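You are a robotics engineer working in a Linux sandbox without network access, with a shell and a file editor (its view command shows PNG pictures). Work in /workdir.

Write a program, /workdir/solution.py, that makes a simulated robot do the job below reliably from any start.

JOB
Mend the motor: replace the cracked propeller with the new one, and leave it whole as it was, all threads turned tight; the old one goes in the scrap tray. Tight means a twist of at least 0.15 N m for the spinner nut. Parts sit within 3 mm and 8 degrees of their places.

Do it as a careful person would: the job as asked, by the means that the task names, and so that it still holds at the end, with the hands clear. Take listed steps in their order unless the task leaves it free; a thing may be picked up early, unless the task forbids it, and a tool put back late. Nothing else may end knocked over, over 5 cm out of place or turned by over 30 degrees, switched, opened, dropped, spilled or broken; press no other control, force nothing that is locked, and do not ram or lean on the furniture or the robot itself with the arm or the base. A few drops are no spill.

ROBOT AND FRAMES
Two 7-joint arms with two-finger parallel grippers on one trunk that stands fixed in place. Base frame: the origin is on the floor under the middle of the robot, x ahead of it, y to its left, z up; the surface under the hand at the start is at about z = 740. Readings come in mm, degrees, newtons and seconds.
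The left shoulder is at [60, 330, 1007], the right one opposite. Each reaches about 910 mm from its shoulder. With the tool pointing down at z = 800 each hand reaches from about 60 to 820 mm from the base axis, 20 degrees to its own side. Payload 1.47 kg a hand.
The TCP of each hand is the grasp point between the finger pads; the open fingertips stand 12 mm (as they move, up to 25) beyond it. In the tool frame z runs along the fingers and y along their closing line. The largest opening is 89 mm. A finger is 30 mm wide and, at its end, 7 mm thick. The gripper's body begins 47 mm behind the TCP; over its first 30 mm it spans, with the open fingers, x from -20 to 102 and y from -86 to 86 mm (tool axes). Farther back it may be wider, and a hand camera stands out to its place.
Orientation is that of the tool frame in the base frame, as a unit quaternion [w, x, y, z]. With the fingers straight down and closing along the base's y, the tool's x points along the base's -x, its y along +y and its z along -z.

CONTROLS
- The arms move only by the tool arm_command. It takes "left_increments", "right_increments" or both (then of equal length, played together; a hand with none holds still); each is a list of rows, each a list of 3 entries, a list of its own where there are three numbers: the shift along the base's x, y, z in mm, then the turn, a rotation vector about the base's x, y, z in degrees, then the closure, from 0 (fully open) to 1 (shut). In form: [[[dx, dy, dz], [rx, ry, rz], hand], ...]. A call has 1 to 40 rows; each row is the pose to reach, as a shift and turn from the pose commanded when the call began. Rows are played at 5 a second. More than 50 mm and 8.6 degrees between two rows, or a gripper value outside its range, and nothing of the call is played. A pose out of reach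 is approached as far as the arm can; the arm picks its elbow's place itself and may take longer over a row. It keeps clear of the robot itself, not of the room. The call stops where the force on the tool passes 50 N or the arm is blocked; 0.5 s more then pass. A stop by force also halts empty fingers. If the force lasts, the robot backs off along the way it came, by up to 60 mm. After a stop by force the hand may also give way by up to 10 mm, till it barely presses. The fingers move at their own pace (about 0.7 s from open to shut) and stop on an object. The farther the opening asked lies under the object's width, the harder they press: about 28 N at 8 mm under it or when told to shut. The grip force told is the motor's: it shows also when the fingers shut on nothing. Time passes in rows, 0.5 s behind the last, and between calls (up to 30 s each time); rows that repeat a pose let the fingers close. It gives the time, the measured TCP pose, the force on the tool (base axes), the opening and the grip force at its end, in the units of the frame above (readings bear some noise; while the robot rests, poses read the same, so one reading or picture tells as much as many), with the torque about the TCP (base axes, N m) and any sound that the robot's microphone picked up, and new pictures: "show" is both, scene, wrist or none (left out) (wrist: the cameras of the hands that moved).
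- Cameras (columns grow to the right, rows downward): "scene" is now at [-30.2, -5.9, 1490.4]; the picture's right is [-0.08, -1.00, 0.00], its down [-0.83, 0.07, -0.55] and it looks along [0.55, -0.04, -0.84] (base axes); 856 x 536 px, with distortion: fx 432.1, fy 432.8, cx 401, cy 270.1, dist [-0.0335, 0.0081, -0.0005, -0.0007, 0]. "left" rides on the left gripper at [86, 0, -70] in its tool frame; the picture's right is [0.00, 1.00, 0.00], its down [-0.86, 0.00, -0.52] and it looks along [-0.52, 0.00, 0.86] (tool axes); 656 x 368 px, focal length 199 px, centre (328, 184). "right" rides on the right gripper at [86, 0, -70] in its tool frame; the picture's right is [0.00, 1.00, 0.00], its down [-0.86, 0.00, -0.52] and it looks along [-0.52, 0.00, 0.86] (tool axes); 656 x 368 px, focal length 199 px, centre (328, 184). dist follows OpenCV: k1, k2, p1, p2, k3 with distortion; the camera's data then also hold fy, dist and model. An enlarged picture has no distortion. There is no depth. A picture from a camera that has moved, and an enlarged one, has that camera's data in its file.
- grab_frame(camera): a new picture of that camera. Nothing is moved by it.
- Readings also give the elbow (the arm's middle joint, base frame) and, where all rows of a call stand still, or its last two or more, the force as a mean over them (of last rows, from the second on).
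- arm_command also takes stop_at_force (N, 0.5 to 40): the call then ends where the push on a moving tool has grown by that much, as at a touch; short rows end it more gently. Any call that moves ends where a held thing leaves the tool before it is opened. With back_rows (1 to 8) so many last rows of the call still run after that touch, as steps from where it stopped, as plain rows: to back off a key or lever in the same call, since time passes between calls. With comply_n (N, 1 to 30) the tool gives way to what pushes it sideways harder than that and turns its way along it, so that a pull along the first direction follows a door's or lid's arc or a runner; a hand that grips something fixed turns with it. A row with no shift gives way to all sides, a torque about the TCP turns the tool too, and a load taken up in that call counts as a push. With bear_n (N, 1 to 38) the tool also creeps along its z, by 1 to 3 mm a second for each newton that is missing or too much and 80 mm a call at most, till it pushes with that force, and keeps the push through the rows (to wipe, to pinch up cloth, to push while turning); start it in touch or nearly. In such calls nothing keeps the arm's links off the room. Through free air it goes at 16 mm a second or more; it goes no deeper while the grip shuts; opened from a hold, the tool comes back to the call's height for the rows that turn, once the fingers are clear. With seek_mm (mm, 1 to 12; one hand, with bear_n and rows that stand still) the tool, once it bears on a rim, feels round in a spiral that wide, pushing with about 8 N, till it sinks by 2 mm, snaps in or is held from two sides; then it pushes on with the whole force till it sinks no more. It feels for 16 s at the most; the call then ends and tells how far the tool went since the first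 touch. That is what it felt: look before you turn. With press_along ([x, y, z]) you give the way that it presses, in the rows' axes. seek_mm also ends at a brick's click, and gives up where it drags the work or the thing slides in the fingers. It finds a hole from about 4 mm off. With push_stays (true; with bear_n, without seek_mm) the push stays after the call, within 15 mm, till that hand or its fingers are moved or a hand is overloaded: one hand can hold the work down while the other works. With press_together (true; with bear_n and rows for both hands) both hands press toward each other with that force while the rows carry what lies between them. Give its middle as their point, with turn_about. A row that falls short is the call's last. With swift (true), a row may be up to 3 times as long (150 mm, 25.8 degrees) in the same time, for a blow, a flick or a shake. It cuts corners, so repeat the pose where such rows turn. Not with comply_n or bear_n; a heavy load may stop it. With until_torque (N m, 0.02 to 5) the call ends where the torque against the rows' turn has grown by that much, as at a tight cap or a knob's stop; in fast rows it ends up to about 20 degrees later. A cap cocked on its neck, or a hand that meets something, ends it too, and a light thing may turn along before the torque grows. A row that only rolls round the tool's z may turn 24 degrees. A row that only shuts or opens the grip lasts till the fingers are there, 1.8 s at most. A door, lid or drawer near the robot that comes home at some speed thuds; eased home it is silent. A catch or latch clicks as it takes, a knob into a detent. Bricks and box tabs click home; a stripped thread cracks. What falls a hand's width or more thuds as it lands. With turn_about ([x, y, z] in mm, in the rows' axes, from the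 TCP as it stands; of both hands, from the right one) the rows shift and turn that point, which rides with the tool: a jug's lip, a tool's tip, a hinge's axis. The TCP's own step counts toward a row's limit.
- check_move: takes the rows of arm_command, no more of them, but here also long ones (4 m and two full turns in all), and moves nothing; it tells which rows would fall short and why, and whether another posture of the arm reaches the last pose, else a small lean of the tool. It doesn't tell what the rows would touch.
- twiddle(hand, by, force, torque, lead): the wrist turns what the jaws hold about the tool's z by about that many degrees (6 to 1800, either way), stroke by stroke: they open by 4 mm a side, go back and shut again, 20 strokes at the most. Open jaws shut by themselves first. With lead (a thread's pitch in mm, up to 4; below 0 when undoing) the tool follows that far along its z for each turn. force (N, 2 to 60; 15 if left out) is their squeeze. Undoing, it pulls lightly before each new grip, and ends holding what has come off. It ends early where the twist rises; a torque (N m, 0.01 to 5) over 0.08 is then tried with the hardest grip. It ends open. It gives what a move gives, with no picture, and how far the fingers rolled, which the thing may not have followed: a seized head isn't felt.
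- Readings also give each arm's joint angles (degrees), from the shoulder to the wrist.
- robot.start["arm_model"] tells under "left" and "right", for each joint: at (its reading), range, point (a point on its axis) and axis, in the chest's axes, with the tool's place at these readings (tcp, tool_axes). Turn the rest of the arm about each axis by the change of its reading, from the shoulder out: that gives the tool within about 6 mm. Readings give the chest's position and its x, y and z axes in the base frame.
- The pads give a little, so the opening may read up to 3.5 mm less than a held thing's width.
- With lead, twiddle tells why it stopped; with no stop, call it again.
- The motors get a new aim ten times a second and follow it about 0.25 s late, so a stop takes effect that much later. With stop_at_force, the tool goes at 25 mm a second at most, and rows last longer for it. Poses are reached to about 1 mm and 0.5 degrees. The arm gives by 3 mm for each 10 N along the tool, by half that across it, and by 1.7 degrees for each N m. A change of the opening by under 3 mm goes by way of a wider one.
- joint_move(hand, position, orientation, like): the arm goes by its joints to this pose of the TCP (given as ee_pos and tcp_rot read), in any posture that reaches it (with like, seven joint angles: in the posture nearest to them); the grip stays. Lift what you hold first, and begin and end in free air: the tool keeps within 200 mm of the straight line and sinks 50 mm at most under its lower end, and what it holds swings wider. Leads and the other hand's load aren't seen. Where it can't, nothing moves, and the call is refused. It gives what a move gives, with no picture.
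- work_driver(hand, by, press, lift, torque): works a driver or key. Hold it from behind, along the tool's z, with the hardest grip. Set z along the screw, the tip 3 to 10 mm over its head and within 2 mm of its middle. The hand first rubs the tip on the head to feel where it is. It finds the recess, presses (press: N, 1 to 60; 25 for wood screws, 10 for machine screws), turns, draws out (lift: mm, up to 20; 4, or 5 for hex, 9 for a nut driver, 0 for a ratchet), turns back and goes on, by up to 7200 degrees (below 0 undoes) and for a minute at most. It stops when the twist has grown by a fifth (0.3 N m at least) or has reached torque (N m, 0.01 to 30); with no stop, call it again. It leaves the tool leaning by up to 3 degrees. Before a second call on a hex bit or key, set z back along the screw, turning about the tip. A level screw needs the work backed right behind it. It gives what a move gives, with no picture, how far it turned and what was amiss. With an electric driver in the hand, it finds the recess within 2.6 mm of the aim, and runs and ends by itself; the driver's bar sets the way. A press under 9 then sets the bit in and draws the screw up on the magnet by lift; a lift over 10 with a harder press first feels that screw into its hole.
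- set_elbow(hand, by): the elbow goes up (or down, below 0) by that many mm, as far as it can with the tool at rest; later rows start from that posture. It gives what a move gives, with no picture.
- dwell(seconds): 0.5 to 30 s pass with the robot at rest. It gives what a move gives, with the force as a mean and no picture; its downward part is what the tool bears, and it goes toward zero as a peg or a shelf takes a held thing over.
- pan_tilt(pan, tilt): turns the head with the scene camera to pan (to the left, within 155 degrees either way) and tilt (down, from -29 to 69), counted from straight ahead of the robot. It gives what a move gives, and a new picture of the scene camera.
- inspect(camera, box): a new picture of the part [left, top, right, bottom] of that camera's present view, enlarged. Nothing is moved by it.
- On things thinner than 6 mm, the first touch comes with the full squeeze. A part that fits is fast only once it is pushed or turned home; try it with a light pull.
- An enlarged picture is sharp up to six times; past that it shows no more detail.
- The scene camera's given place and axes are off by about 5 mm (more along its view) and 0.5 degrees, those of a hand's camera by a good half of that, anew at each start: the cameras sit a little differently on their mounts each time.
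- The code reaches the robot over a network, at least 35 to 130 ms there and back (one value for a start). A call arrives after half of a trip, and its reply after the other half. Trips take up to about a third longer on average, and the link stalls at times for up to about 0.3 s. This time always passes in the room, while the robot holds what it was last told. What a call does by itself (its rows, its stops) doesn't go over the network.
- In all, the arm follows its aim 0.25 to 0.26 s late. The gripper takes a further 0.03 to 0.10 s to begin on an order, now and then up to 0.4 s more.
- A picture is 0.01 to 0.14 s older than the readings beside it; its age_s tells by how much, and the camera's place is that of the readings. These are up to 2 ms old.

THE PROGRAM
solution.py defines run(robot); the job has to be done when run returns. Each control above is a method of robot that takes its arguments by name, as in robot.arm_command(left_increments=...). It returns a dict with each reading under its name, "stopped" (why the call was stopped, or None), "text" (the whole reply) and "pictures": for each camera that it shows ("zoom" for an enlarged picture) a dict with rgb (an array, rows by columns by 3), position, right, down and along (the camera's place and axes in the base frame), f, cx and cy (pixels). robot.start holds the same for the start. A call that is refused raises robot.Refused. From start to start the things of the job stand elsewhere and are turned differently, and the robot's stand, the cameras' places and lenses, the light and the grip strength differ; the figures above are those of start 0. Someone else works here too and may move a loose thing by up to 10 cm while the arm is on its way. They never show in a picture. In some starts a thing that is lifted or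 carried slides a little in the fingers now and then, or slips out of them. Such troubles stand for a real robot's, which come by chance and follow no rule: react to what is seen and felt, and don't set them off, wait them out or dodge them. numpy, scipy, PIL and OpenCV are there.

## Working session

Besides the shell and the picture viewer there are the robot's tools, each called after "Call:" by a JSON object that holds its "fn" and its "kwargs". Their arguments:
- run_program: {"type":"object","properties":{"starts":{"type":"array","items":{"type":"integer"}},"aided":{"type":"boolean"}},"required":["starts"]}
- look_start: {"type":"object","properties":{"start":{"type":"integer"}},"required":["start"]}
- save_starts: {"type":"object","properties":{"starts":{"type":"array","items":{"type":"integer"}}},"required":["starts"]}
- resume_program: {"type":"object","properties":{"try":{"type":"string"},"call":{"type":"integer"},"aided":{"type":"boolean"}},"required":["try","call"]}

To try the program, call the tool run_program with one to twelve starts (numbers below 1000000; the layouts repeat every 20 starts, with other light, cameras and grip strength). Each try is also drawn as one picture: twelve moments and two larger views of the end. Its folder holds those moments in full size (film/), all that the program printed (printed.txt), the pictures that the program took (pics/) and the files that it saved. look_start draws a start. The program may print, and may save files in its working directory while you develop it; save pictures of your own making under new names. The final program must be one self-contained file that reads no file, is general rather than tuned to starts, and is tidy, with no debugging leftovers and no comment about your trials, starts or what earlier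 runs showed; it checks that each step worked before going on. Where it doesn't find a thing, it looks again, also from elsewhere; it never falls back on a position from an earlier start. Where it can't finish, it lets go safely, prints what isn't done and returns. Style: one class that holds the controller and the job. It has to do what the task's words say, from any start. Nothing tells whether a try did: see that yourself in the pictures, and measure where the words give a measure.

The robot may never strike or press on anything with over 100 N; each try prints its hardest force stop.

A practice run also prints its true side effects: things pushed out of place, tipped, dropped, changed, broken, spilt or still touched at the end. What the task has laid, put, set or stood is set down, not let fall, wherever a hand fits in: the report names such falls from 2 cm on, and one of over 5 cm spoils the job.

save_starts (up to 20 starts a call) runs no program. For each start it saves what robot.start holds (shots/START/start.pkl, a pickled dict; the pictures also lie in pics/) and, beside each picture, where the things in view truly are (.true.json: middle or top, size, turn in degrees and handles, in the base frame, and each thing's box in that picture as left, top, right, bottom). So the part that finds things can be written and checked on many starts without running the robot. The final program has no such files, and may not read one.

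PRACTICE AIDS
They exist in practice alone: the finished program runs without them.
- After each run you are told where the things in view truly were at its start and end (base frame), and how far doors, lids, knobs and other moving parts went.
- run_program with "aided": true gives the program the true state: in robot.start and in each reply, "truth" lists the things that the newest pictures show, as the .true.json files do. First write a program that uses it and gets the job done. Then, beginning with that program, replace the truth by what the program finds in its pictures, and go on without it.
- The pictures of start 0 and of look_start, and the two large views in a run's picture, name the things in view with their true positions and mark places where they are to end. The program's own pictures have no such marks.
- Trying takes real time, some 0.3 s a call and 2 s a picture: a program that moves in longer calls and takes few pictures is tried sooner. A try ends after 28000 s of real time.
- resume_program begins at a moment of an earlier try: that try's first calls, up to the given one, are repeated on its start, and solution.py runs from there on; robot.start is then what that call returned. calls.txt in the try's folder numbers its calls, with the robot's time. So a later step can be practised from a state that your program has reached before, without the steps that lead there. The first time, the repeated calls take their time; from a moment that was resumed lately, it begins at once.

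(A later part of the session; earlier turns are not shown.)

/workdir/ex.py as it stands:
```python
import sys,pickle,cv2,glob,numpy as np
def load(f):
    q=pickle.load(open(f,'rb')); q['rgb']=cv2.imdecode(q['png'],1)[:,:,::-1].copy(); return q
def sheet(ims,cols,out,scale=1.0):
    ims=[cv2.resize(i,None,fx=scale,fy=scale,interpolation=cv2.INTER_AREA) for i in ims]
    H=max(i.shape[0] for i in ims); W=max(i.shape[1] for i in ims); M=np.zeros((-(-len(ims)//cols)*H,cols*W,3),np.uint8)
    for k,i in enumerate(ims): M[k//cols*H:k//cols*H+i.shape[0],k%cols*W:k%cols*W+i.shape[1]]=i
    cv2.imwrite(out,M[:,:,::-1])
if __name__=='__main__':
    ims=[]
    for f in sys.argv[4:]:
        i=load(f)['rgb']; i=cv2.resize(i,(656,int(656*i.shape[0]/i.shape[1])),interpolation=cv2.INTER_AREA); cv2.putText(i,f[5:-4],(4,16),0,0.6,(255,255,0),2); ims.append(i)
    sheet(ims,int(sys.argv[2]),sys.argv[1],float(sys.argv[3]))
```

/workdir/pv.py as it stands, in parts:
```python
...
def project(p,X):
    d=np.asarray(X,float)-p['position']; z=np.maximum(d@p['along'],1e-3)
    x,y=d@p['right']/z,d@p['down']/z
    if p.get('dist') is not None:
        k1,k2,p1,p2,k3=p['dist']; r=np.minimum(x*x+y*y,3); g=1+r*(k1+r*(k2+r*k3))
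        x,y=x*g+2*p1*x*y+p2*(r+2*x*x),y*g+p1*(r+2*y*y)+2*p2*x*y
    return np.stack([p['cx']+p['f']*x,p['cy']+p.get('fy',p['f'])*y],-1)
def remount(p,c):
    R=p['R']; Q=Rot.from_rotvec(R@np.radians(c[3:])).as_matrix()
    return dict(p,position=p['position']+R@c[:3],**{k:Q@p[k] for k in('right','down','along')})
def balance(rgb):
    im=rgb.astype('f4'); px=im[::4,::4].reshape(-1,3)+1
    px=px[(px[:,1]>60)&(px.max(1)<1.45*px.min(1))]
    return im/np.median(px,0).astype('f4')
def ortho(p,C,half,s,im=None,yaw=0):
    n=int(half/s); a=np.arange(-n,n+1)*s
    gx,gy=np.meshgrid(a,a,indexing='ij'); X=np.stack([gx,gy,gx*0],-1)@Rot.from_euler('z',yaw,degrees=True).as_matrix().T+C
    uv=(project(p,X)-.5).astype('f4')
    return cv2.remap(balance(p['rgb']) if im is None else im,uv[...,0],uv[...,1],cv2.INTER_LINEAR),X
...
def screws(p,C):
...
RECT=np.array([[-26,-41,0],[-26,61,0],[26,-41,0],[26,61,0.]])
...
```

```bash
cd /workdir && for r in runs/012_start13 runs/013*; do echo $r; grep -E "TOUCH top|TOUCH table|INSERT|NUT ON|SEEK" $r/log.txt | cut -c1-60 | tr '\n' '|' | sed 's/ \[ *[-0-9. ]*\] *F*|/|/g'; echo; grep -E "HELD (nut0|old0|new4|nut9)" $r/log.txt | cut -c1-130; done
```

```text
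runs/012_start13
TOUCH top r 42.4 [415.6, -70.3, 861.6]|TOUCH table r 227.6 [325.3, -69.9, 767.3] [-90.1   0.2  -0. |INSERT r 284.0 [415.2, -70.1, 820.5] [-90.1  -0.2   0. ] F [|NUT ON r 308.0 [414.7, -69.6, 840.2] [-39.6   0.    0. ] F [|TOUCH top r 455.6 [414.4, -70.2, 861.5]|
HELD nut0 spinner nut [-0.1 -0.2 11.5] dyaw -69.7 tilt 2 open 24.8 27.7 [415.0, -70.0, 835.0]
HELD old0 cracked propeller [-0.1  0.3 21.6] dyaw 0.0 tilt 0 open 20.1 28.2 [415.0, -70.0, 800.0]
HELD new4 new propeller [ 0.2 -0.2 20.5] dyaw -5.9 tilt 0 open 20.1 27.8 [415.0, -70.0, 800.0]
HELD nut9 spinner nut [-0.5 -0.1 12.2] dyaw 61.6 tilt 0 open 25.4 28.0 [415.0, -70.0, 828.0]
runs/013_start0
TOUCH top r 41.7 [465.8, -20.2, 861.4] [-90.   0.   0.] F [-|TOUCH table r 231.0 [374.2, -20.6, 765.3] [-89.9   0.    0. |INSERT r 296.6 [465.6, -19.4, 821.4] [-89.9   0.    0. ] F [|NUT ON r 318.8 [465.2, -20.0, 839.5] [-40.2  -0.2  -0.2] F [|TOUCH top r 475.4 [465.0, -19.9, 861.5]|
HELD nut0 spinner nut [-0.4 -0.2 10.3] dyaw -69.1 tilt 1 open 25.1 27.3 [466.0, -20.0, 835.0]
HELD old0 cracked propeller [-0.   0.2 21.5] dyaw -0.2 tilt 0 open 20.0 27.8 [465.0, -20.0, 800.0]
HELD new4 new propeller [-0.6  0.4 21.4] dyaw -0.1 tilt 0 open 20.2 28.2 [466.0, -20.0, 800.0]
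HELD nut9 spinner nut [ 0.2 -0.1 11.5] dyaw 60.2 tilt 0 open 25.3 28.0 [465.0, -20.0, 828.0]
runs/013_start1
TOUCH top r 45.1 [464.8, -69.7, 861.4]|TOUCH table r 237.8 [375.7, -70.1, 766.8] [-90.   -0.2   0. |INSERT r 297.5 [465.1, -69.0, 821.3] [-90.   -0.2  -0.1] F [|NUT ON r 320.9 [464.7, -69.8, 838.8] [-40.2   0.1  -0. ] F [|TOUCH top r 468.1 [464.6, -70.2, 861.3]|
HELD nut0 spinner nut [-0.3  0.  12.8] dyaw -70.2 tilt 0 open 25.3 26.1 [465.0, -69.0, 833.0]
HELD old0 cracked propeller [ 0.8 -0.1 20.9] dyaw 0.3 tilt 0 open 19.9 25.4 [465.0, -70.0, 800.0]
HELD new4 new propeller [ 0.1 -0.1 21.3] dyaw -0.0 tilt 0 open 20.1 25.9 [465.0, -69.0, 800.0]
HELD nut9 spinner nut [-0.4  0.  10.8] dyaw 61.2 tilt 0 open 25.6 25.9 [465.0, -70.0, 828.0]
runs/013_start2
TOUCH top l 42.9 [466.1, 80.0, 861.5] [89.9  0.2 -0. ] F [-0|TOUCH table l 232.8 [374.6, 81.1, 768.1] [90.   0.1 -0.1] F |INSERT l 294.5 [464.6, 79.6, 824.9] [90.2  0.3  0. ] F [3.2,|NUT ON l 318.8 [464.5, 78.6, 843.6]|SEEK l 328.6 [463.8, 79.6, 839.5] [-159.1    0.7    0.2] F [|TOUCH top l 476.8 [466.4, 79.0, 861.7] [90.1 -0.2 -0.3] F [-|
HELD nut0 spinner nut [-0.4 -0.5 12.5] dyaw 58.8 tilt 0 open 25.8 27.6 [466.0, 79.0, 833.0]
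HELD old0 cracked propeller [ 0.5  0.1 20.8] dyaw -0.1 tilt 0 open 19.6 27.9 [465.0, 80.0, 800.0]
HELD new4 new propeller [-0.5 -0.4 20.9] dyaw -0.2 tilt 1 open 20.1 28.2 [465.0, 80.0, 804.0]
HELD nut9 spinner nut [-0.3 -0.6 11.6] dyaw -50.9 tilt 1 open 25.8 28.1 [464.0, 79.0, 832.0]
runs/013_start3
TOUCH top l 45.6 [515.4, -19.9, 861.4] [89.8  0.2 -0. ] F [0|TOUCH table l 248.8 [425.4, -20.7, 766.9]|INSERT l 316.1 [514.9, -20.8, 835.2] [89.6 -0.2  0. ] F [0.4|SEEK l 324.3 [514.1, -20.4, 821.4] [89.7  0.6 -0.9] F [2.5, |NUT ON l 351.8 [515.0, -19.7, 839.6] [-160.    0.    0.] F [|TOUCH top l 511.0 [514.3, -20.3, 861.6] [89.8  0.2  0.1] F [|
HELD nut0 spinner nut [ 0.1 -0.8 12. ] dyaw 67.8 tilt 0 open 25.7 27.9 [514.0, -20.0, 833.0]
HELD old0 cracked propeller [-0.3  0.4 20.8] dyaw -0.2 tilt 0 open 19.8 27.4 [515.0, -20.0, 800.0]
HELD new4 new propeller [-0.7 -0.1 21.2] dyaw 0.4 tilt 0 open 19.9 28.3 [515.0, -20.0, 814.0]
HELD nut9 spinner nut [-0.1  0.3 11.6] dyaw -42.0 tilt 0 open 25.8 27.8 [515.0, -20.0, 828.0]
runs/013_start5
TOUCH top r 43.9 [465.4, -19.9, 861.5]|TOUCH table r 232.4 [374.9, -19.9, 768.4] [-90.   -0.1   0.2|INSERT r 295.6 [465.8, -19.9, 821.2] [-89.8   0.1  -0.1] F [|NUT ON r 319.4 [465.2, -20.0, 839.5] [-39.9   0.    0.1] F [|TOUCH top r 466.6 [464.7, -20.2, 861.6]|
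HELD nut0 spinner nut [ 0.2  0.5 12.4] dyaw -69.9 tilt 0 open 25.1 27.5 [464.0, -19.0, 833.0]
HELD old0 cracked propeller [-0.1 -0.1 21. ] dyaw 0.0 tilt 0 open 20.1 27.9 [465.0, -20.0, 800.0]
HELD new4 new propeller [-0.1  0.2 21.2] dyaw 0.8 tilt 0 open 19.9 28.0 [466.0, -20.0, 800.0]
HELD nut9 spinner nut [ 0.1 -0.1 11.5] dyaw 60.9 tilt 0 open 25.5 28.1 [465.0, -20.0, 828.0]
runs/013_start6
TOUCH top l 42.2 [514.7, 30.0, 861.3] [89.8  0.1 -0.2] F [0.|TOUCH table l 232.7 [424.7, 30.8, 766.1] [90.2  0.   0. ] F |INSERT l 302.9 [515.0, 29.6, 820.9] [90.2 -0.2 -0. ] F [0.4,|NUT ON l 327.2 [514.7, 30.1, 838.9]|TOUCH top l 488.3 [515.1, 29.7, 861.5] [90.  0.  0.] F [0.0,|
HELD nut0 spinner nut [-0.1 -0.2 11.6] dyaw 67.1 tilt 0 open 25.6 28.4 [515.0, 30.0, 833.0]
HELD old0 cracked propeller [ 0.3  0.1 21.5] dyaw -0.2 tilt 0 open 19.9 27.8 [515.0, 30.0, 800.0]
HELD new4 new propeller [-0.3 -0.  20.9] dyaw -0.2 tilt 0 open 19.8 27.9 [515.0, 30.0, 800.0]
HELD nut9 spinner nut [ 0.2  0.3 10.9] dyaw -37.1 tilt 0 open 25.8 28.1 [515.0, 30.0, 828.0]
runs/013_start7
TOUCH top r 40.9 [415.5, -20.2, 861.5]|TOUCH table r 224.3 [325.0, -19.8, 768.0]|INSERT r 286.6 [415.5, -19.4, 821.1] [-89.8   0.    0. ] F [|NUT ON r 309.0 [415.5, -20.5, 839.8] [-39.6   0.2   0.2] F [|TOUCH top r 455.9 [414.1, -19.2, 861.5]|
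HELD nut0 spinner nut [-0.7  0.4 13.7] dyaw -70.3 tilt 0 open 24.9 27.2 [414.0, -20.0, 832.0]
HELD old0 cracked propeller [ 0.4 -0.5 20. ] dyaw -0.0 tilt 0 open 20.1 27.2 [415.0, -20.0, 800.0]
HELD new4 new propeller [ 0.4 -0.5 21.1] dyaw -0.2 tilt 0 open 19.9 27.1 [415.0, -19.0, 800.0]
HELD nut9 spinner nut [ 0.7  0.  11.8] dyaw 61.6 tilt 0 open 25.6 26.9 [415.0, -20.0, 828.0]
runs/013_start8
TOUCH top l 41.4 [465.0, 30.3, 861.4] [90.1 -0.2 -0. ] F [-0|TOUCH table l 232.2 [374.9, 29.1, 768.8] [90.1  0.2  0. ] F |INSERT l 296.7 [465.1, 29.2, 820.2] [90.3  0.1  0.1] F [0.3,|NUT ON l 337.4 [464.8, 30.1, 839.5]|TOUCH top l 501.0 [465.6, 28.7, 861.5] [89.8  0.   0. ] F [-|
HELD nut0 spinner nut [ 0.4 -0.3 13.2] dyaw 66.9 tilt 0 open 25.6 27.9 [464.0, 30.0, 833.0]
HELD old0 cracked propeller [ 0.   0.1 21.2] dyaw 0.2 tilt 0 open 20.0 27.9 [465.0, 30.0, 800.0]
HELD new4 new propeller [ 0.2  0.1 20.2] dyaw -0.3 tilt 0 open 20.1 28.5 [465.0, 29.0, 800.0]
HELD nut9 spinner nut [ 0.2  0.1 11.5] dyaw -43.0 tilt 0 open 26.1 27.7 [465.0, 30.0, 828.0]
runs/013_start9
TOUCH top r 45.6 [515.6, -119.7, 861.5]|TOUCH table r 231.5 [425.6, -39.1, 769.9] [-89.8  -0.1   0.1|INSERT r 317.4 [514.8, -120.3, 831.8] [-90.3   0.2  -0. ] F |SEEK r 320.3 [515.1, -120.0, 821.4] [-90.3  -0.5  -0.8] F [-|NUT ON r 343.9 [514.8, -119.7, 839.3] [-40.   -0.    0.3] F |TOUCH top r 502.0 [514.9, -118.9, 861.5]|
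HELD nut0 spinner nut [-0.6 -0.2 14. ] dyaw -70.1 tilt 0 open 25.1 25.2 [515.0, -120.0, 833.0]
HELD old0 cracked propeller [ 0.1  0.5 20.8] dyaw -0.3 tilt 0 open 20.0 24.8 [516.0, -120.0, 800.0]
HELD new4 new propeller [ 0.2  0.2 20.8] dyaw -0.7 tilt 9 open 19.9 24.6 [515.0, -120.0, 811.0]
HELD nut9 spinner nut [-0.3 -0.2 11.3] dyaw 60.0 tilt 0 open 25.6 24.6 [515.0, -120.0, 828.0]
```

```bash
cd /workdir && cat > c1.py <<'EOF'
from pv import *
import os
np.set_printoptions(suppress=True,linewidth=200)
if not os.path.exists('tmp/obs.pkl'):
    D={}
    for r in sorted(glob.glob('runs/01[23]*')):
        P=[load(f) for f in sorted(glob.glob(r+'/d*_cal.pkl'))]
        A=np.array(P[0]['truth']['spinner nut']['centre'])*[1,1,0]; obs=[]
        for i,p in enumerate(P):
            for X,a in screws(p,A+[0,10,749]): obs.append(({k:v for k,v in p.items() if k not in('rgb','png')},int(X[0]>A[0])*2+int(X[1]>A[1]),project(p,X),i))
        D[r]=(A,obs)
    pickle.dump(D,open('tmp/obs.pkl','wb'))
D=pickle.load(open('tmp/obs.pkl','rb'))
for mode in ('free','fixz','fixed','f','fixz+f'):
  print(mode)
  for r,(A,obs) in D.items():
    def res(v):
        S=RECT@Rot.from_euler('z',v[9],degrees=True).as_matrix().T+v[6:9]+A+[0,0,748.5]
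        return np.concatenate([(project(dict(remount(p,v[:6]),f=p['f']*(1+v[10]/100)),S[k])-u)*250/p['f']/.1 for p,k,u,i in obs]+[v[:3]/4,v[3:6]/.4,v[6:8]*(100 if mode=='fixed' else 0),v[8:9]*(100 if 'fix' in mode else 0),v[10:]*(1 if mode[-1]=='f' else 100)])
    f=least_squares(res,np.zeros(11)); e=f.fun[:2*len(obs)].reshape(-1,2)*.1
    print(r[5:].ljust(12),'rms %.2f'%np.sqrt(np.mean(e**2)),f.x.round(2), np.array([e[[o[3]==i for o in obs]].mean(0) for i in range(6)]).round(1).ravel() if mode in('free','fixed') else '')
A,obs=D['runs/013_start0']
for p,k,u,i in obs[::4]: print(p['R'].T@(p['position']-p['tcp']),p['R'].T@p['along'],p['R'].T@p['right'],p['f'],p['cx'],p['cy'],p['age_s'])
EOF
python3 c1.py
```

```text
free
012_start13  rms 0.05 [ 0.89  0.21 -3.88 -0.08  0.   -0.26 -1.17 -0.37 -0.79  0.05  0.  ] [-0.1 -0.  -0.   0.   0.1  0.   0.   0.  -0.  -0.   0.  -0. ]
012_start7   rms 0.12 [-0.95 -1.14  4.   -0.19  0.06 -0.18  0.52 -0.6   0.23  0.    0.  ] [ 0.1 -0.1 -0.2  0.   0.1  0.1 -0.1  0.1 -0.  -0.1  0.1  0.1]
013_start0   rms 0.10 [ 0.46 -0.36 -3.26  0.06  0.08  0.14 -0.12 -0.88 -0.75  0.06 -0.  ] [-0.2 -0.   0.1 -0.  -0.1  0.   0.1 -0.   0.  -0.   0.   0. ]
013_start1   rms 0.07 [-3.37  0.03  3.29  0.12  0.16 -0.12 -0.1   0.73 -0.31 -0.14  0.  ] [-0.1  0.  -0.  -0.   0.   0.1  0.  -0.  -0.  -0.1  0.1  0. ]
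013_start2   rms 0.09 [-0.15 -1.36  1.02 -0.22 -0.12 -0.31 -0.48  0.61  0.12  0.1   0.  ] [ 0.1  0.  -0.1  0.  -0.1 -0.1  0.1  0.1  0.  -0.1 -0.  -0. ]
013_start3   rms 0.13 [-2.57  2.72 -1.55  0.41  0.04  0.31  0.75  0.25  0.04 -0.07 -0.  ] [ 0.  -0.   0.1 -0.   0.2  0.2 -0.1 -0.1 -0.1 -0.1 -0.1  0.2]
013_start5   rms 0.09 [-5.21 -1.22  7.05 -0.08  0.07  0.04  0.95 -0.06  0.01  0.05  0.  ] [-0.  -0.   0.1 -0.  -0.  -0.   0.1 -0.   0.   0.1 -0.1 -0. ]
013_start6   rms 0.07 [-2.97 -1.67  2.02  0.09  0.12  0.03 -0.37 -0.62  0.03  0.05 -0.  ] [ 0.  -0.   0.1  0.   0.1  0.1 -0.   0.  -0.  -0.1 -0.1  0.1]
013_start7   rms 0.11 [-0.87 -0.79  4.06 -0.13  0.03 -0.12  0.47 -0.58  0.28 -0.05  0.  ] [ 0.1 -0.1 -0.2  0.   0.1  0.1 -0.1  0.1 -0.  -0.1  0.1  0. ]
013_start8   rms 0.12 [-2.05  0.29  3.22 -0.06  0.03 -0.09  0.59  0.05  0.02  0.08  0.  ] [ 0.1 -0.2 -0.   0.   0.   0.2  0.1  0.1 -0.  -0.1 -0.1  0.1]
013_start9   rms 0.09 [-2.59 -2.08  2.25 -0.14  0.04  0.01  0.67  0.2   0.1   0.06  0.  ] [-0.1  0.1  0.1 -0.   0.1  0.1 -0.  -0.1 -0.  -0.   0.1 -0. ]
fixz
012_start13  rms 0.11 [ 1.26  0.25 -4.43 -0.08 -0.08 -0.25 -1.17 -0.41 -0.01  0.04  0.  ] 
012_start7   rms 0.12 [-1.05 -1.15  4.16 -0.19  0.08 -0.19  0.52 -0.58  0.    0.01  0.  ] 
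013_start0   rms 0.13 [ 0.71 -0.28 -3.83  0.07  0.01  0.16 -0.13 -0.91 -0.    0.04  0.  ] 
013_start1   rms 0.08 [-3.23  0.04  3.07  0.12  0.12 -0.11 -0.1   0.72 -0.   -0.15  0.  ] 
013_start2   rms 0.09 [-0.21 -1.36  1.11 -0.22 -0.11 -0.3  -0.48  0.61  0.    0.09  0.  ] 
013_start3   rms 0.13 [-2.58  2.72 -1.52  0.41  0.04  0.31  0.75  0.25  0.   -0.07 -0.  ] 
013_start5   rms 0.09 [-5.22 -1.22  7.06 -0.08  0.07  0.04  0.95 -0.06  0.    0.05  0.  ] 
013_start6   rms 0.07 [-2.98 -1.67  2.04  0.09  0.12  0.03 -0.37 -0.62  0.    0.05 -0.  ] 
013_start7   rms 0.12 [-0.99 -0.8   4.27 -0.13  0.06 -0.13  0.47 -0.57  0.   -0.04  0.  ] 
013_start8   rms 0.12 [-2.06  0.29  3.23 -0.06  0.03 -0.09  0.59  0.05  0.    0.08  0.  ] 
013_start9   rms 0.09 [-2.63 -2.08  2.32 -0.14  0.05  0.    0.67  0.2   0.    0.06 -0.  ] 
fixed
012_start13  rms 0.63 [ 0.84 -1.58 -5.09 -0.35  0.1  -0.79 -0.15 -0.04 -0.01  0.66  0.  ] [ 0.3 -0.1  0.5 -0.4  0.9  1.1  0.1  0.2  0.  -0.6 -1.4  0.5]
012_start7   rms 0.44 [-0.66 -0.6   4.81 -0.03 -0.03 -0.11  0.08 -0.08 -0.   -0.07 -0.  ] [-0.  -0.3 -0.5 -0.2  0.5 -0.7 -0.1 -0.2 -0.3  0.3  0.8  0.7]
013_start0   rms 0.47 [ 0.67 -0.73 -3.55  0.09  0.06 -0.1  -0.01 -0.11 -0.01  0.33 -0.  ] [-0.3 -0.3  0.2 -0.7  0.9 -0.2  0.1 -0.1 -0.3  0.1 -0.1  1. ]
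013_start1   rms 0.38 [-3.42  0.15  2.64  0.07  0.15  0.01 -0.02  0.1   0.   -0.29  0.  ] [ 0.   0.3  0.   0.3 -0.7  0.5  0.1  0.2  0.3 -0.3 -0.1 -0.8]
013_start2   rms 0.41 [-0.05 -2.06  1.07 -0.4  -0.08 -0.22 -0.08  0.08 -0.    0.02  0.  ] [-0.1 -0.2 -0.3 -0.2 -0.9  0.2 -0.2 -0.   0.5 -0.2  0.6  0.7]
013_start3   rms 0.44 [-2.18  3.99 -0.86  0.59 -0.09  0.44  0.12  0.03 -0.   -0.29 -0.  ] [ 0.4 -0.1  0.4 -0.2  0.1 -0.6  0.3 -0.2 -0.2  0.4 -0.9  0.4]
013_start5   rms 0.53 [-4.79  0.23  7.7   0.2  -0.08  0.4   0.15 -0.02  0.   -0.32 -0.  ] [-0.4 -0.  -0.4  0.  -0.4 -0.9  0.  -0.1 -0.1  0.8  1.1  0. ]
013_start6   rms 0.38 [-3.4  -2.49  1.51  0.01  0.21 -0.17 -0.06 -0.08  0.    0.31 -0.  ] [-0.2  0.2 -0.1  0.3  0.7  0.6 -0.3  0.2 -0.1 -0.5  0.3 -0.6]
013_start7   rms 0.41 [-0.63 -0.29  4.86  0.02 -0.03 -0.06  0.08 -0.08 -0.   -0.11  0.  ] [-0.1 -0.3 -0.4 -0.2  0.6 -0.6 -0.1 -0.2 -0.4  0.3  0.7  0.6]
013_start8   rms 0.34 [-1.72  1.5   3.68  0.15 -0.08  0.01  0.09  0.    0.   -0.07  0.  ] [ 0.3 -0.2  0.2  0.   0.1 -0.4  0.4  0.  -0.2  0.3 -0.8  0.1]
013_start9   rms 0.37 [-2.39 -0.94  2.66  0.05 -0.05  0.33  0.09  0.02  0.   -0.3  -0.  ] [-0.3  0.2 -0.2  0.1 -0.4 -0.6 -0.  -0.1 -0.1  0.3  0.9 -0.3]
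f
012_start13  rms 0.05 [ 1.11  0.21 -4.16 -0.08 -0.01 -0.26 -1.17 -0.37 -0.78  0.05  0.15] 
012_start7   rms 0.12 [-0.29 -1.13  3.16 -0.19  0.02 -0.18  0.51 -0.6   0.25  0.    0.45] 
013_start0   rms 0.10 [ 0.26 -0.36 -3.01  0.06  0.08  0.14 -0.12 -0.88 -0.76  0.06 -0.13] 
013_start1   rms 0.07 [-2.95  0.03  2.76  0.12  0.13 -0.12 -0.1   0.73 -0.3  -0.14  0.29] 
013_start2   rms 0.09 [ 0.14 -1.37  0.66 -0.22 -0.14 -0.31 -0.48  0.61  0.13  0.09  0.19] 
013_start3   rms 0.13 [-2.86  2.72 -1.17  0.41  0.05  0.31  0.75  0.25  0.03 -0.07 -0.2 ] 
013_start5   rms 0.09 [-4.64 -1.22  6.31 -0.08  0.04  0.04  0.95 -0.06  0.03  0.05  0.4 ] 
013_start6   rms 0.07 [-3.01 -1.67  2.07  0.09  0.12  0.03 -0.37 -0.62  0.03  0.05 -0.03] 
013_start7   rms 0.11 [ 0.14 -0.79  2.81 -0.13 -0.02 -0.12  0.47 -0.59  0.31 -0.05  0.68] 
013_start8   rms 0.11 [-0.81  0.29  1.67 -0.06 -0.03 -0.09  0.58  0.05  0.04  0.07  0.84] 
013_start9   rms 0.09 [-2.57 -2.08  2.22 -0.14  0.04  0.01  0.67  0.2   0.1   0.06  0.01] 
fixz+f
012_start13  rms 0.11 [ 2.    0.25 -5.35 -0.07 -0.12 -0.25 -1.17 -0.41 -0.01  0.04  0.48] 
012_start7   rms 0.12 [-0.56 -1.15  3.54 -0.19  0.05 -0.19  0.52 -0.59  0.    0.01  0.34] 
013_start0   rms 0.13 [ 0.9  -0.28 -4.07  0.07  0.01  0.15 -0.13 -0.91 -0.    0.04  0.13] 
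013_start1   rms 0.08 [-2.64  0.05  2.33  0.12  0.09 -0.11 -0.1   0.72 -0.   -0.15  0.4 ] 
013_start2   rms 0.09 [ 0.01 -1.36  0.83 -0.22 -0.12 -0.3  -0.48  0.61  0.    0.09  0.15] 
013_start3   rms 0.13 [-2.89  2.72 -1.13  0.41  0.06  0.31  0.75  0.25  0.   -0.07 -0.21] 
013_start5   rms 0.09 [-4.66 -1.22  6.35 -0.08  0.05  0.04  0.95 -0.06  0.    0.05  0.39] 
013_start6   rms 0.07 [-3.04 -1.66  2.11  0.09  0.13  0.03 -0.37 -0.62  0.    0.05 -0.04] 
013_start7   rms 0.11 [-0.16 -0.8   3.24 -0.13  0.02 -0.13  0.47 -0.57  0.   -0.04  0.56] 
013_start8   rms 0.11 [-0.84  0.29  1.71 -0.06 -0.03 -0.09  0.58  0.05  0.    0.07  0.83] 
013_start9   rms 0.09 [-2.66 -2.08  2.35 -0.14  0.05  0.    0.67  0.2   0.    0.06 -0.02] 
[ 85.50065649   0.18758021 -69.92140269] [-0.51798928  0.00009381  0.85533459] [-0.0011558   1.0000153  -0.00074568] 671.7 331.4 185.7 0.043
[ 85.63158696   0.09337911 -70.51299594] [-0.51716412 -0.00120444  0.85592056] [-0.00015854  1.00000441  0.00137441] 630.5 329.6 187.2 0.047
[ 85.36409019  -0.68115698 -70.08736071] [-0.51663147  0.00106404  0.85622771] [ 0.00082742  1.00004807 -0.00071051] 642.2 329.6 416.4 0.026
[ 85.43128421  -0.03447748 -69.89359405] [-0.51612395 -0.00076565  0.85650589] [-0.00069039  1.00000187  0.00052626] 754.8 329.9 185.9 0.029
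[ 86.33885492   0.67253885 -69.92746115] [-0.51821313  0.00026529  0.85526529] [-0.000099   1.0000018 -0.0004982] 604.2 331.0 504.4 0.03
[ 87.2         -0.10169651 -70.10056817] [-0.5165     -0.00112235  0.85630025] [-0.0009      1.00000166  0.00082886] 665.6 329.7 184.0 0.022
```

```bash
cd /workdir && cat > c2.py <<'EOF'
from pv import *
np.set_printoptions(suppress=True,linewidth=200,precision=2)
D=pickle.load(open('tmp/obs.pkl','rb'))
for r,(A,obs) in D.items():
    seen={}
    for p,k,u,i in obs: seen[i]=p
    print(r[5:].ljust(12),np.array([p['position']-p['tcp']-p['R']@[86,0,-70] for p in seen.values()]).round(1).ravel())
r='runs/013_start0'
for f in sorted(glob.glob(r+'/d0*'))[1:40:2]:
    p=load(f)
    if 'scene' in f: continue
    M=np.array([p['right'],p['down'],p['along']]).T; N=p['R']@np.array([[0,1,0],[-.8563,0,-.5165],[-.5165,0,.8563]]).T
    print(f[16:].ljust(24),p['position']-p['tcp']-p['R']@[86,0,-70],Rot.from_matrix(M@N.T).as_rotvec(degrees=True))
EOF
python3 c2.py
```

```text
012_start13  [-0.9 -0.3  0.1 -0.8 -0.6  0.2 -1.1 -0.6  0.2 -0.9 -0.5 -0.2 -0.5 -0.7  0.3 -0.9 -0.8  0. ]
012_start7   [ 0.9 -0.3  0.   1.1  0.2 -0.1  0.7 -0.2 -0.3  1.1 -0.   0.   1.1 -0.5 -0.2  1.  -0.7 -0.3]
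013_start0   [ 0.2 -0.5 -0.1  0.1 -0.6  0.3  0.1 -0.9  0.1 -0.  -0.6  0.   0.3 -0.7 -0.1  0.1 -1.2  0.1]
013_start1   [ 0.3  0.9  0.4  0.2  0.9 -0.2 -0.1  0.8  0.2  0.2  0.8  0.1  0.2  0.8  0.1 -0.3  0.8  0.1]
013_start2   [-0.2  0.5  0.7 -0.4  0.5  0.9 -0.4  0.9  0.8 -0.3  0.2  0.3  0.2  0.7  0.7 -0.4  1.2  0.5]
013_start3   [ 0.9 -0.4  0.5  0.9 -0.6  0.5  0.7 -0.6  0.4  0.8 -0.4  0.3  1.   0.1  0.5  0.8  0.5  0.5]
013_start5   [ 0.9  0.  -0.4  0.9  0.1  0.3  0.6  0.1 -0.6  0.6  0.2 -0.1  1.3 -0.1 -0.1  0.7 -0.1  0.3]
013_start6   [-0.2 -0.9  0.7  0.  -0.8  0.5 -0.3 -0.9  0.8 -0.4 -0.7  0.2 -0.  -0.7  0.5 -0.2 -0.4  0.3]
013_start7   [ 1.   0.   0.   1.   0.3 -0.   0.7 -0.4 -0.2  1.2 -0.2  0.3  1.2 -0.4 -0.2  0.8 -0.6 -0.1]
013_start8   [ 0.7  0.3  0.6  0.9 -0.2  0.7  0.7  0.1  0.4  0.7 -0.2  0.4  1.2 -0.1  0.8  0.9  0.6  0.7]
013_start9   [ 1.2  0.3 -0.2  1.1  0.4  0.1  0.7  0.1  0.2  1.  -0.2 -0.2  1.2 -0.  -0.4  1.  -0.2  0.1]
d002_cal.pkl             [ 0.19 -0.5  -0.08] [-0.1  -0.05 -0.07]
d004_cal.pkl             [ 0.13 -0.92  0.09] [ 0.03 -0.03  0.05]
d006_cal.pkl             [ 0.34 -0.67 -0.07] [-0.03  0.11 -0.01]
d008_nut0_hand.pkl       [ 0.09 -0.83  0.14] [ 0.03  0.06 -0.1 ]
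d010_nut2_hand.pkl       [ 0.22 -0.9  -0.26] [-0.08  0.07  0.01]
d012_nut_table.pkl       [ 0.02 -0.4  -0.44] [-0.16  0.03  0.03]
d014_old_on.pkl          [ 0.11 -0.5   0.08] [-0.06  0.01 -0.04]
d016_old1_hand.pkl       [ 0.05 -0.69 -0.05] [ 0.06  0.03 -0.01]
d018_old2_hand.pkl       [ 0.24 -0.75  0.23] [ 0.    0.06 -0.04]
d020_old3_hand.pkl       [ 0.3  -0.89  0.  ] [ 0.01  0.12 -0.01]
d024_new_zoom.pkl        [-0.05 -0.46  0.15] [ 0.01 -0.09 -0.05]
d026_new0_hand.pkl       [ 0.24 -0.41  0.42] [-0.04  0.08 -0.06]
d028_new2_hand.pkl       [-0.2 -0.3 -0.4] [-0.1   0.04  0.03]
d030_new_held_full.pkl   [ 0.12 -0.7  -0.  ] [-0.09  0.02 -0.02]
d034_new_on.pkl          [-0.08 -0.6   0.2 ] [-0.09  0.03  0.01]
d036_nut_near.pkl        [-0.16 -0.62  0.08] [-0.04 -0.04 -0.08]
d038_nut6_hand.pkl       [-0.17 -0.33 -0.18] [-0.14  0.01 -0.02]
d040_nut8_hand.pkl       [-0.12 -0.67 -0.22] [-0.04 -0.02 -0.  ]
```

```bash
cd /workdir && cat >> pv.py <<'EOF'
EOF
cat > c3.py <<'EOF'
from pv import *
np.set_printoptions(suppress=True,linewidth=200,precision=2)
cal=pickle.load(open('tmp/cal.pkl','rb')); C={}
for r,v in cal.items():
    P=[load(f) for f in sorted(glob.glob(r+'/d*_cal.pkl'))]
    M=np.vstack([np.hstack([p['R'],np.eye(3)]) for p in P]+[np.hstack([np.zeros((3,3)),.25*np.eye(3)])]); y=np.concatenate([p['position']-p['tcp'] for p in P]+[np.zeros(3)])
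    x=np.linalg.lstsq(M,y,rcond=None)[0]
    A=np.array(P[0]['truth']['spinner nut']['centre'])*[1,1,0]
    print(r,x,v[6:9]-x[3:]-A); C[r]=(v[:6],x[3:])
pickle.dump(C,open('tmp/cal2.pkl','wb'))
EOF
python3 c3.py
cat > pw.py <<'EOF'
from pv import *
np.set_printoptions(suppress=True,linewidth=200,precision=2)
CAL=pickle.load(open('tmp/cal2.pkl','rb'))
def get(f):
    p=load(f)
    if 'scene' in f: return p
    c,b=CAL[f.rsplit('/',1)[0]]; p=remount(p,c); p['position']=p['position']-b; return p
EOF
cat > c4.py <<'EOF'
from pw import *
ims=[]
for tag,n in(('new_full','new propeller'),('new_zoom','new propeller'),('new_on','new propeller'),('new_held_mid','new propeller'),('old_look','cracked propeller')):
  for f in sorted(glob.glob(f'runs/013_start[0126]/d*_{tag}.pkl'))[:3]:
    p=get(f); t=p['truth'][n]; 
    y=np.degrees(np.arctan2(p['R'][1,0],p['R'][0,0])); y=t['yaw']+180*round((y-t['yaw'])/180)
    o,X=ortho(p,np.array(t['centre']),100,0.125,yaw=y); o=np.clip(o[:,800-140:800+140]*150,0,255).astype('u1').transpose(1,0,2).copy()
    for a in range(-90,91,10): cv2.line(o,(800+a*8,0),(800+a*8,15),(255,255,0))
    for a in(-88,0,88): cv2.line(o,(800+a*8,110),(800+a*8,170),(0,255,0))
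    cv2.line(o,(0,140),(1600,140),(0,255,0)); ims.append(o)
sheet(ims,2,'tmp/a.png',0.6)
EOF
python3 c4.py
```

```text
runs/012_start13 [ 86.25  -0.01 -70.26  -0.84  -0.67  -0.13] [ -0.33   0.3  747.83]
runs/012_start7 [ 86.28   0.06 -69.61   0.95  -0.37   0.23] [ -0.46  -0.23 748.52]
runs/013_start0 [ 86.24  -0.07 -69.9    0.16  -0.83   0.16] [ -0.3   -0.05 747.63]
runs/013_start1 [ 86.05   0.16 -70.01   0.02   0.8    0.1 ] [ -0.12  -0.07 748.07]
runs/013_start2 [ 86.38   0.03 -70.26  -0.25   0.8    0.39] [ -0.22  -0.19 748.22]
runs/013_start3 [ 86.37  -0.13 -69.81   0.77  -0.06   0.62] [ -0.01   0.32 747.94]
runs/013_start5 [ 86.24   0.03 -69.95   0.82  -0.05  -0.04] [  0.12  -0.01 748.54]
runs/013_start6 [ 86.19  -0.04 -70.05  -0.21  -0.64   0.44] [ -0.17   0.03 748.09]
runs/013_start7 [ 86.27   0.04 -69.39   0.94  -0.33   0.55] [ -0.49  -0.26 748.23]
runs/013_start8 [ 86.28   0.08 -69.95   0.85   0.2    0.62] [ -0.26  -0.15 747.88]
runs/013_start9 [ 86.21   0.04 -69.32   1.01  -0.03   0.57] [ -0.34   0.23 748.01]
```

View /workdir/tmp/a.png

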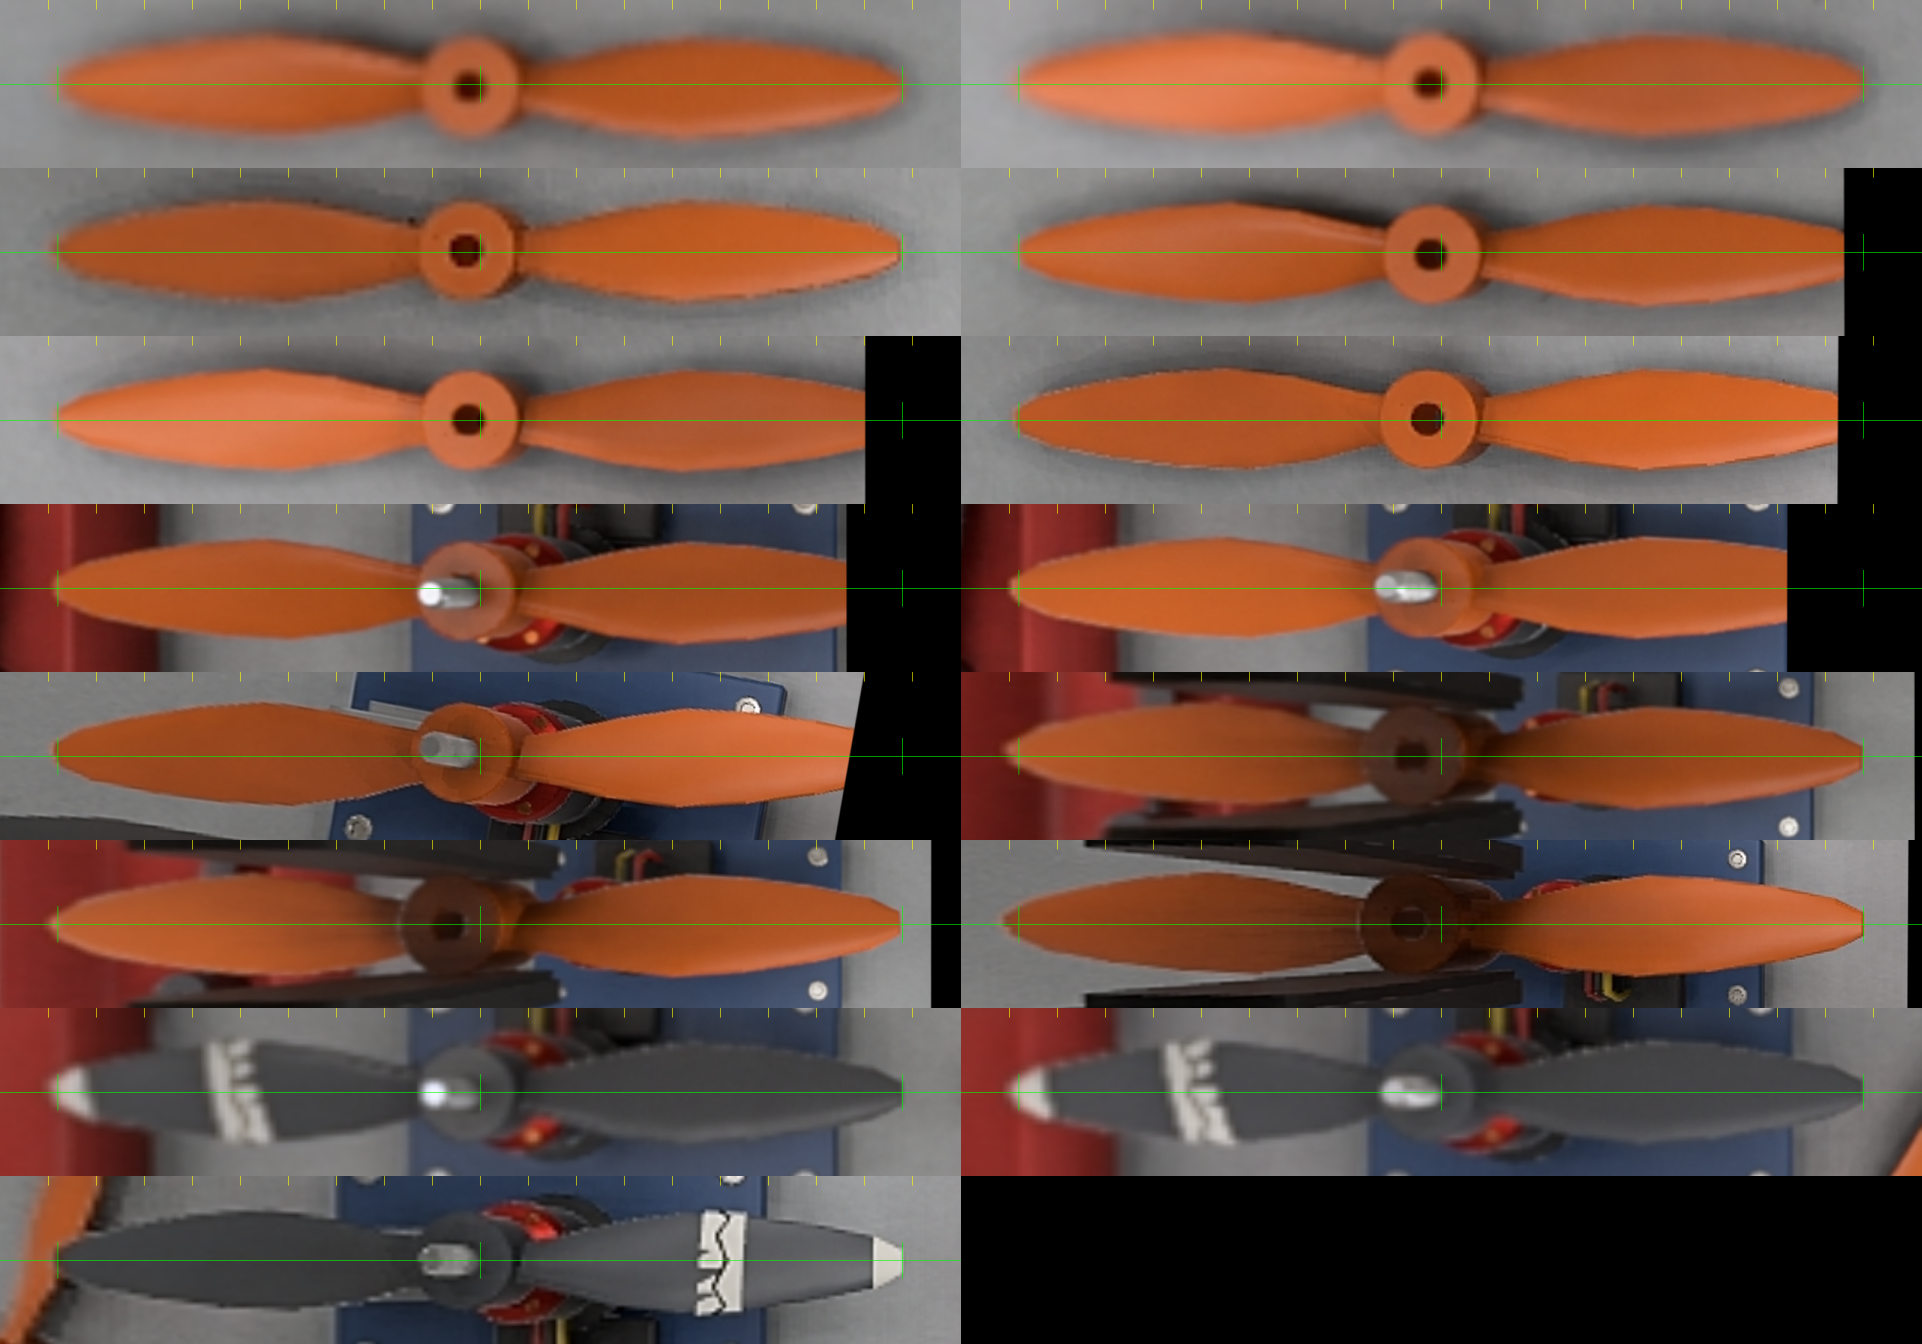

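```bash
cd /workdir && cat > c5.py <<'EOF'
from pw import *
ims=[]
for tag in('nut_table','nut_near','nut_full','scene'):
  for r in sorted(CAL)[1:]:
    f=sorted(glob.glob(f'{r}/d*_{tag}.pkl'))[-1 if tag!='scene' else 1]
    p=get(f); t=p['truth'].get('spinner nut')
    u=project(p,t['centre']); k=30*p['f']/((t['centre']-p['position'])@p['along'])
    M=np.array([[k/95,0,u[0]-k-.5],[0,k/95,u[1]-k-.5]])
    o=cv2.warpAffine(balance(p['rgb']),M,(190,190),flags=cv2.INTER_CUBIC|cv2.WARP_INVERSE_MAP); ims.append(np.clip(o*150,0,255).astype('u1'))
sheet(ims,10,'tmp/a.png',1)
EOF
python3 c5.py
```

```text
Traceback (most recent call last):
  File "/workdir/c5.py", line 5, in <module>
    f=sorted(glob.glob(f'{r}/d*_{tag}.pkl'))[-1 if tag!='scene' else 1]
      ~~~~~~~~~~~~~~~~~~~~~~~~~~~~~~~~~~~~~~^^^^^^^^^^^^^^^^^^^^^^^^^^^
IndexError: list index out of range
```

View /workdir/tmp/a.png

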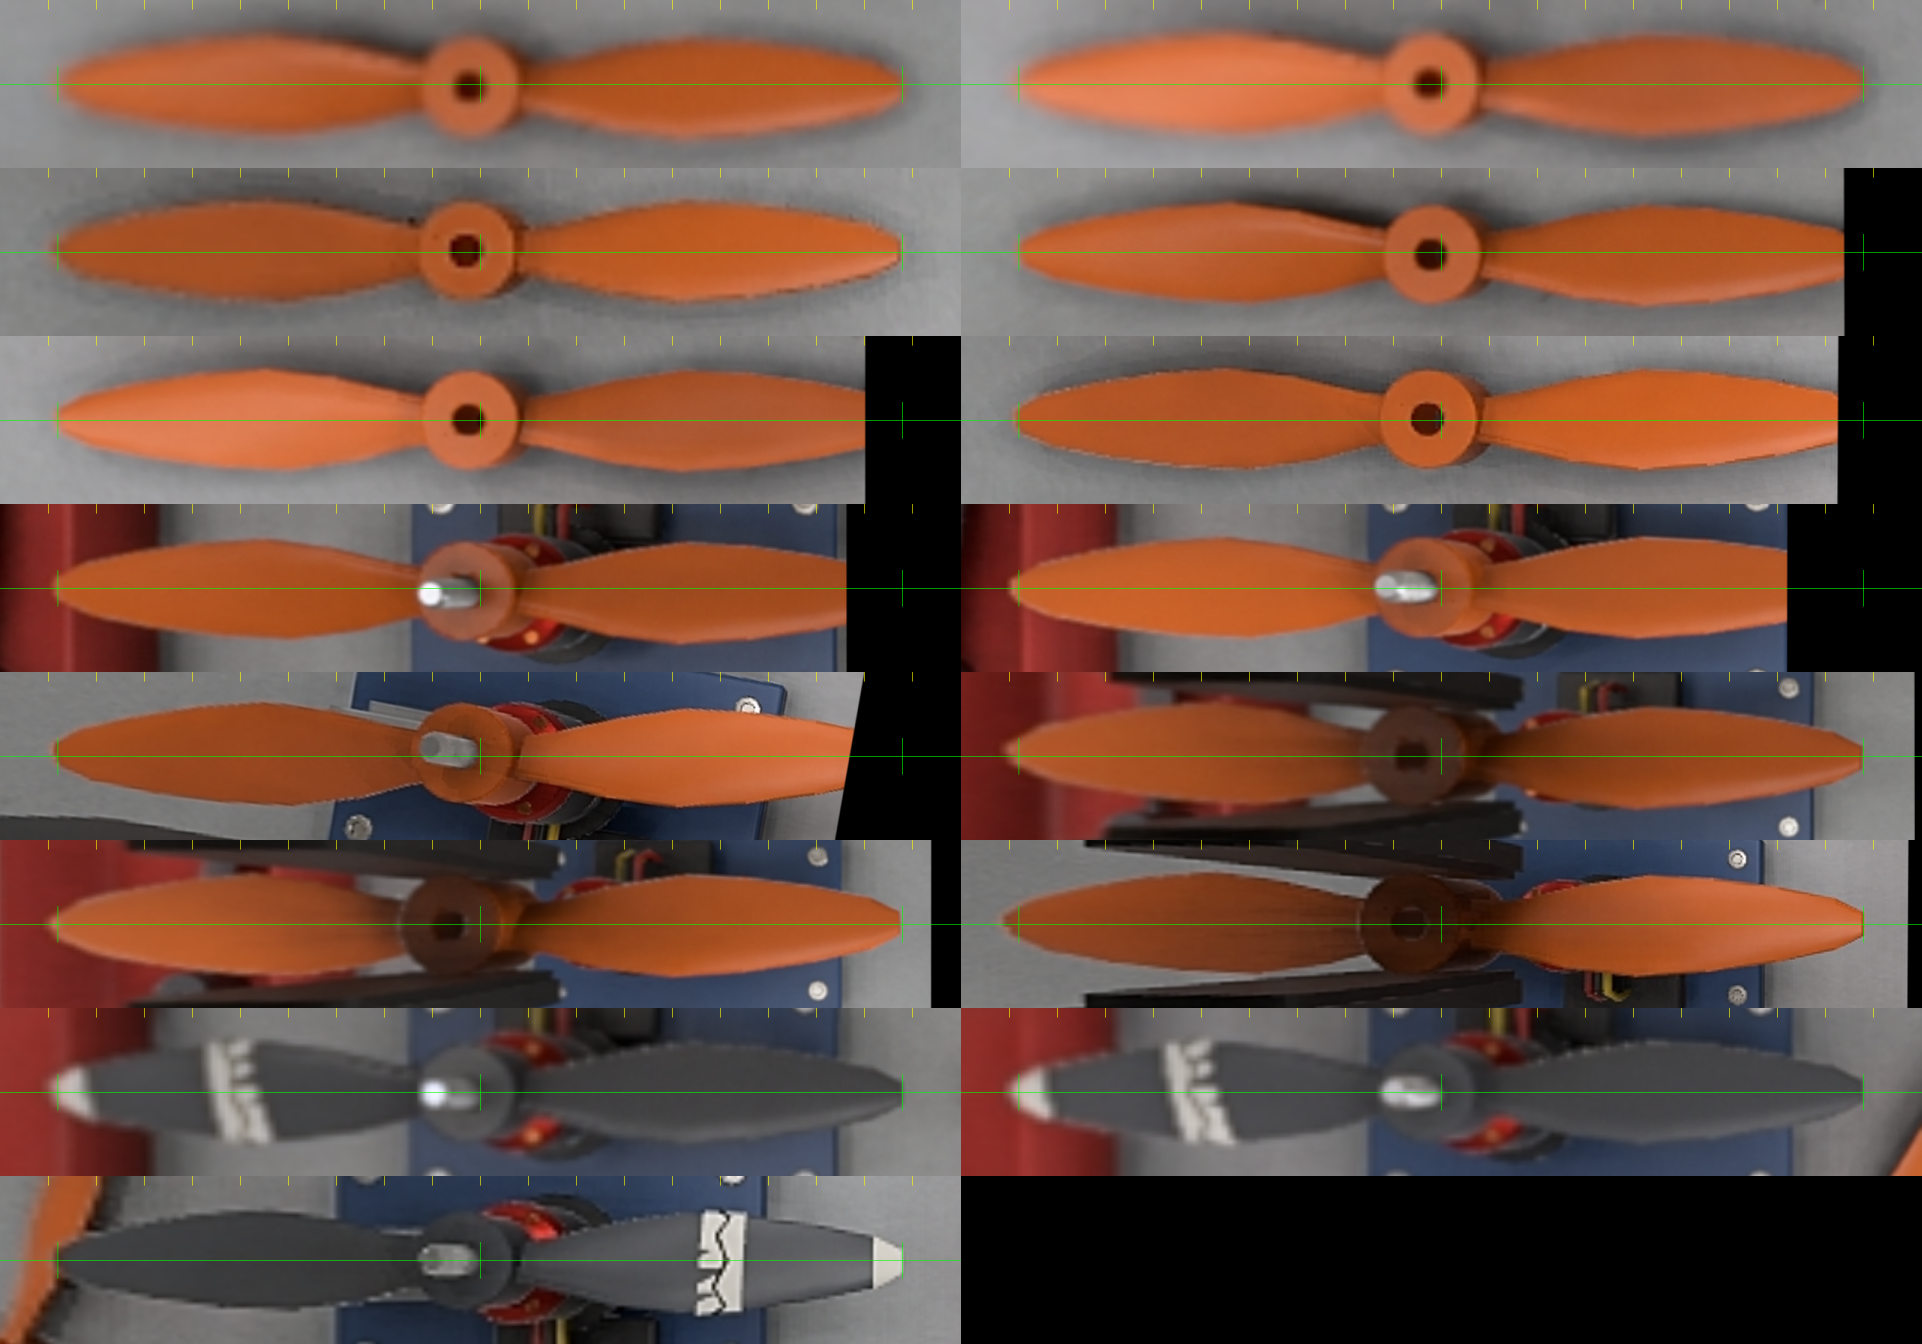

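```bash
cd /workdir && python3 - <<'EOF'
import pickle
C=pickle.load(open('tmp/cal2.pkl','rb')); C.pop('runs/012_start7'); pickle.dump(C,open('tmp/cal2.pkl','wb'))
EOF
sed -i 's/sorted(CAL)\[1:\]/sorted(CAL)/' c5.py && python3 c5.py
```

```text
(no output)
```

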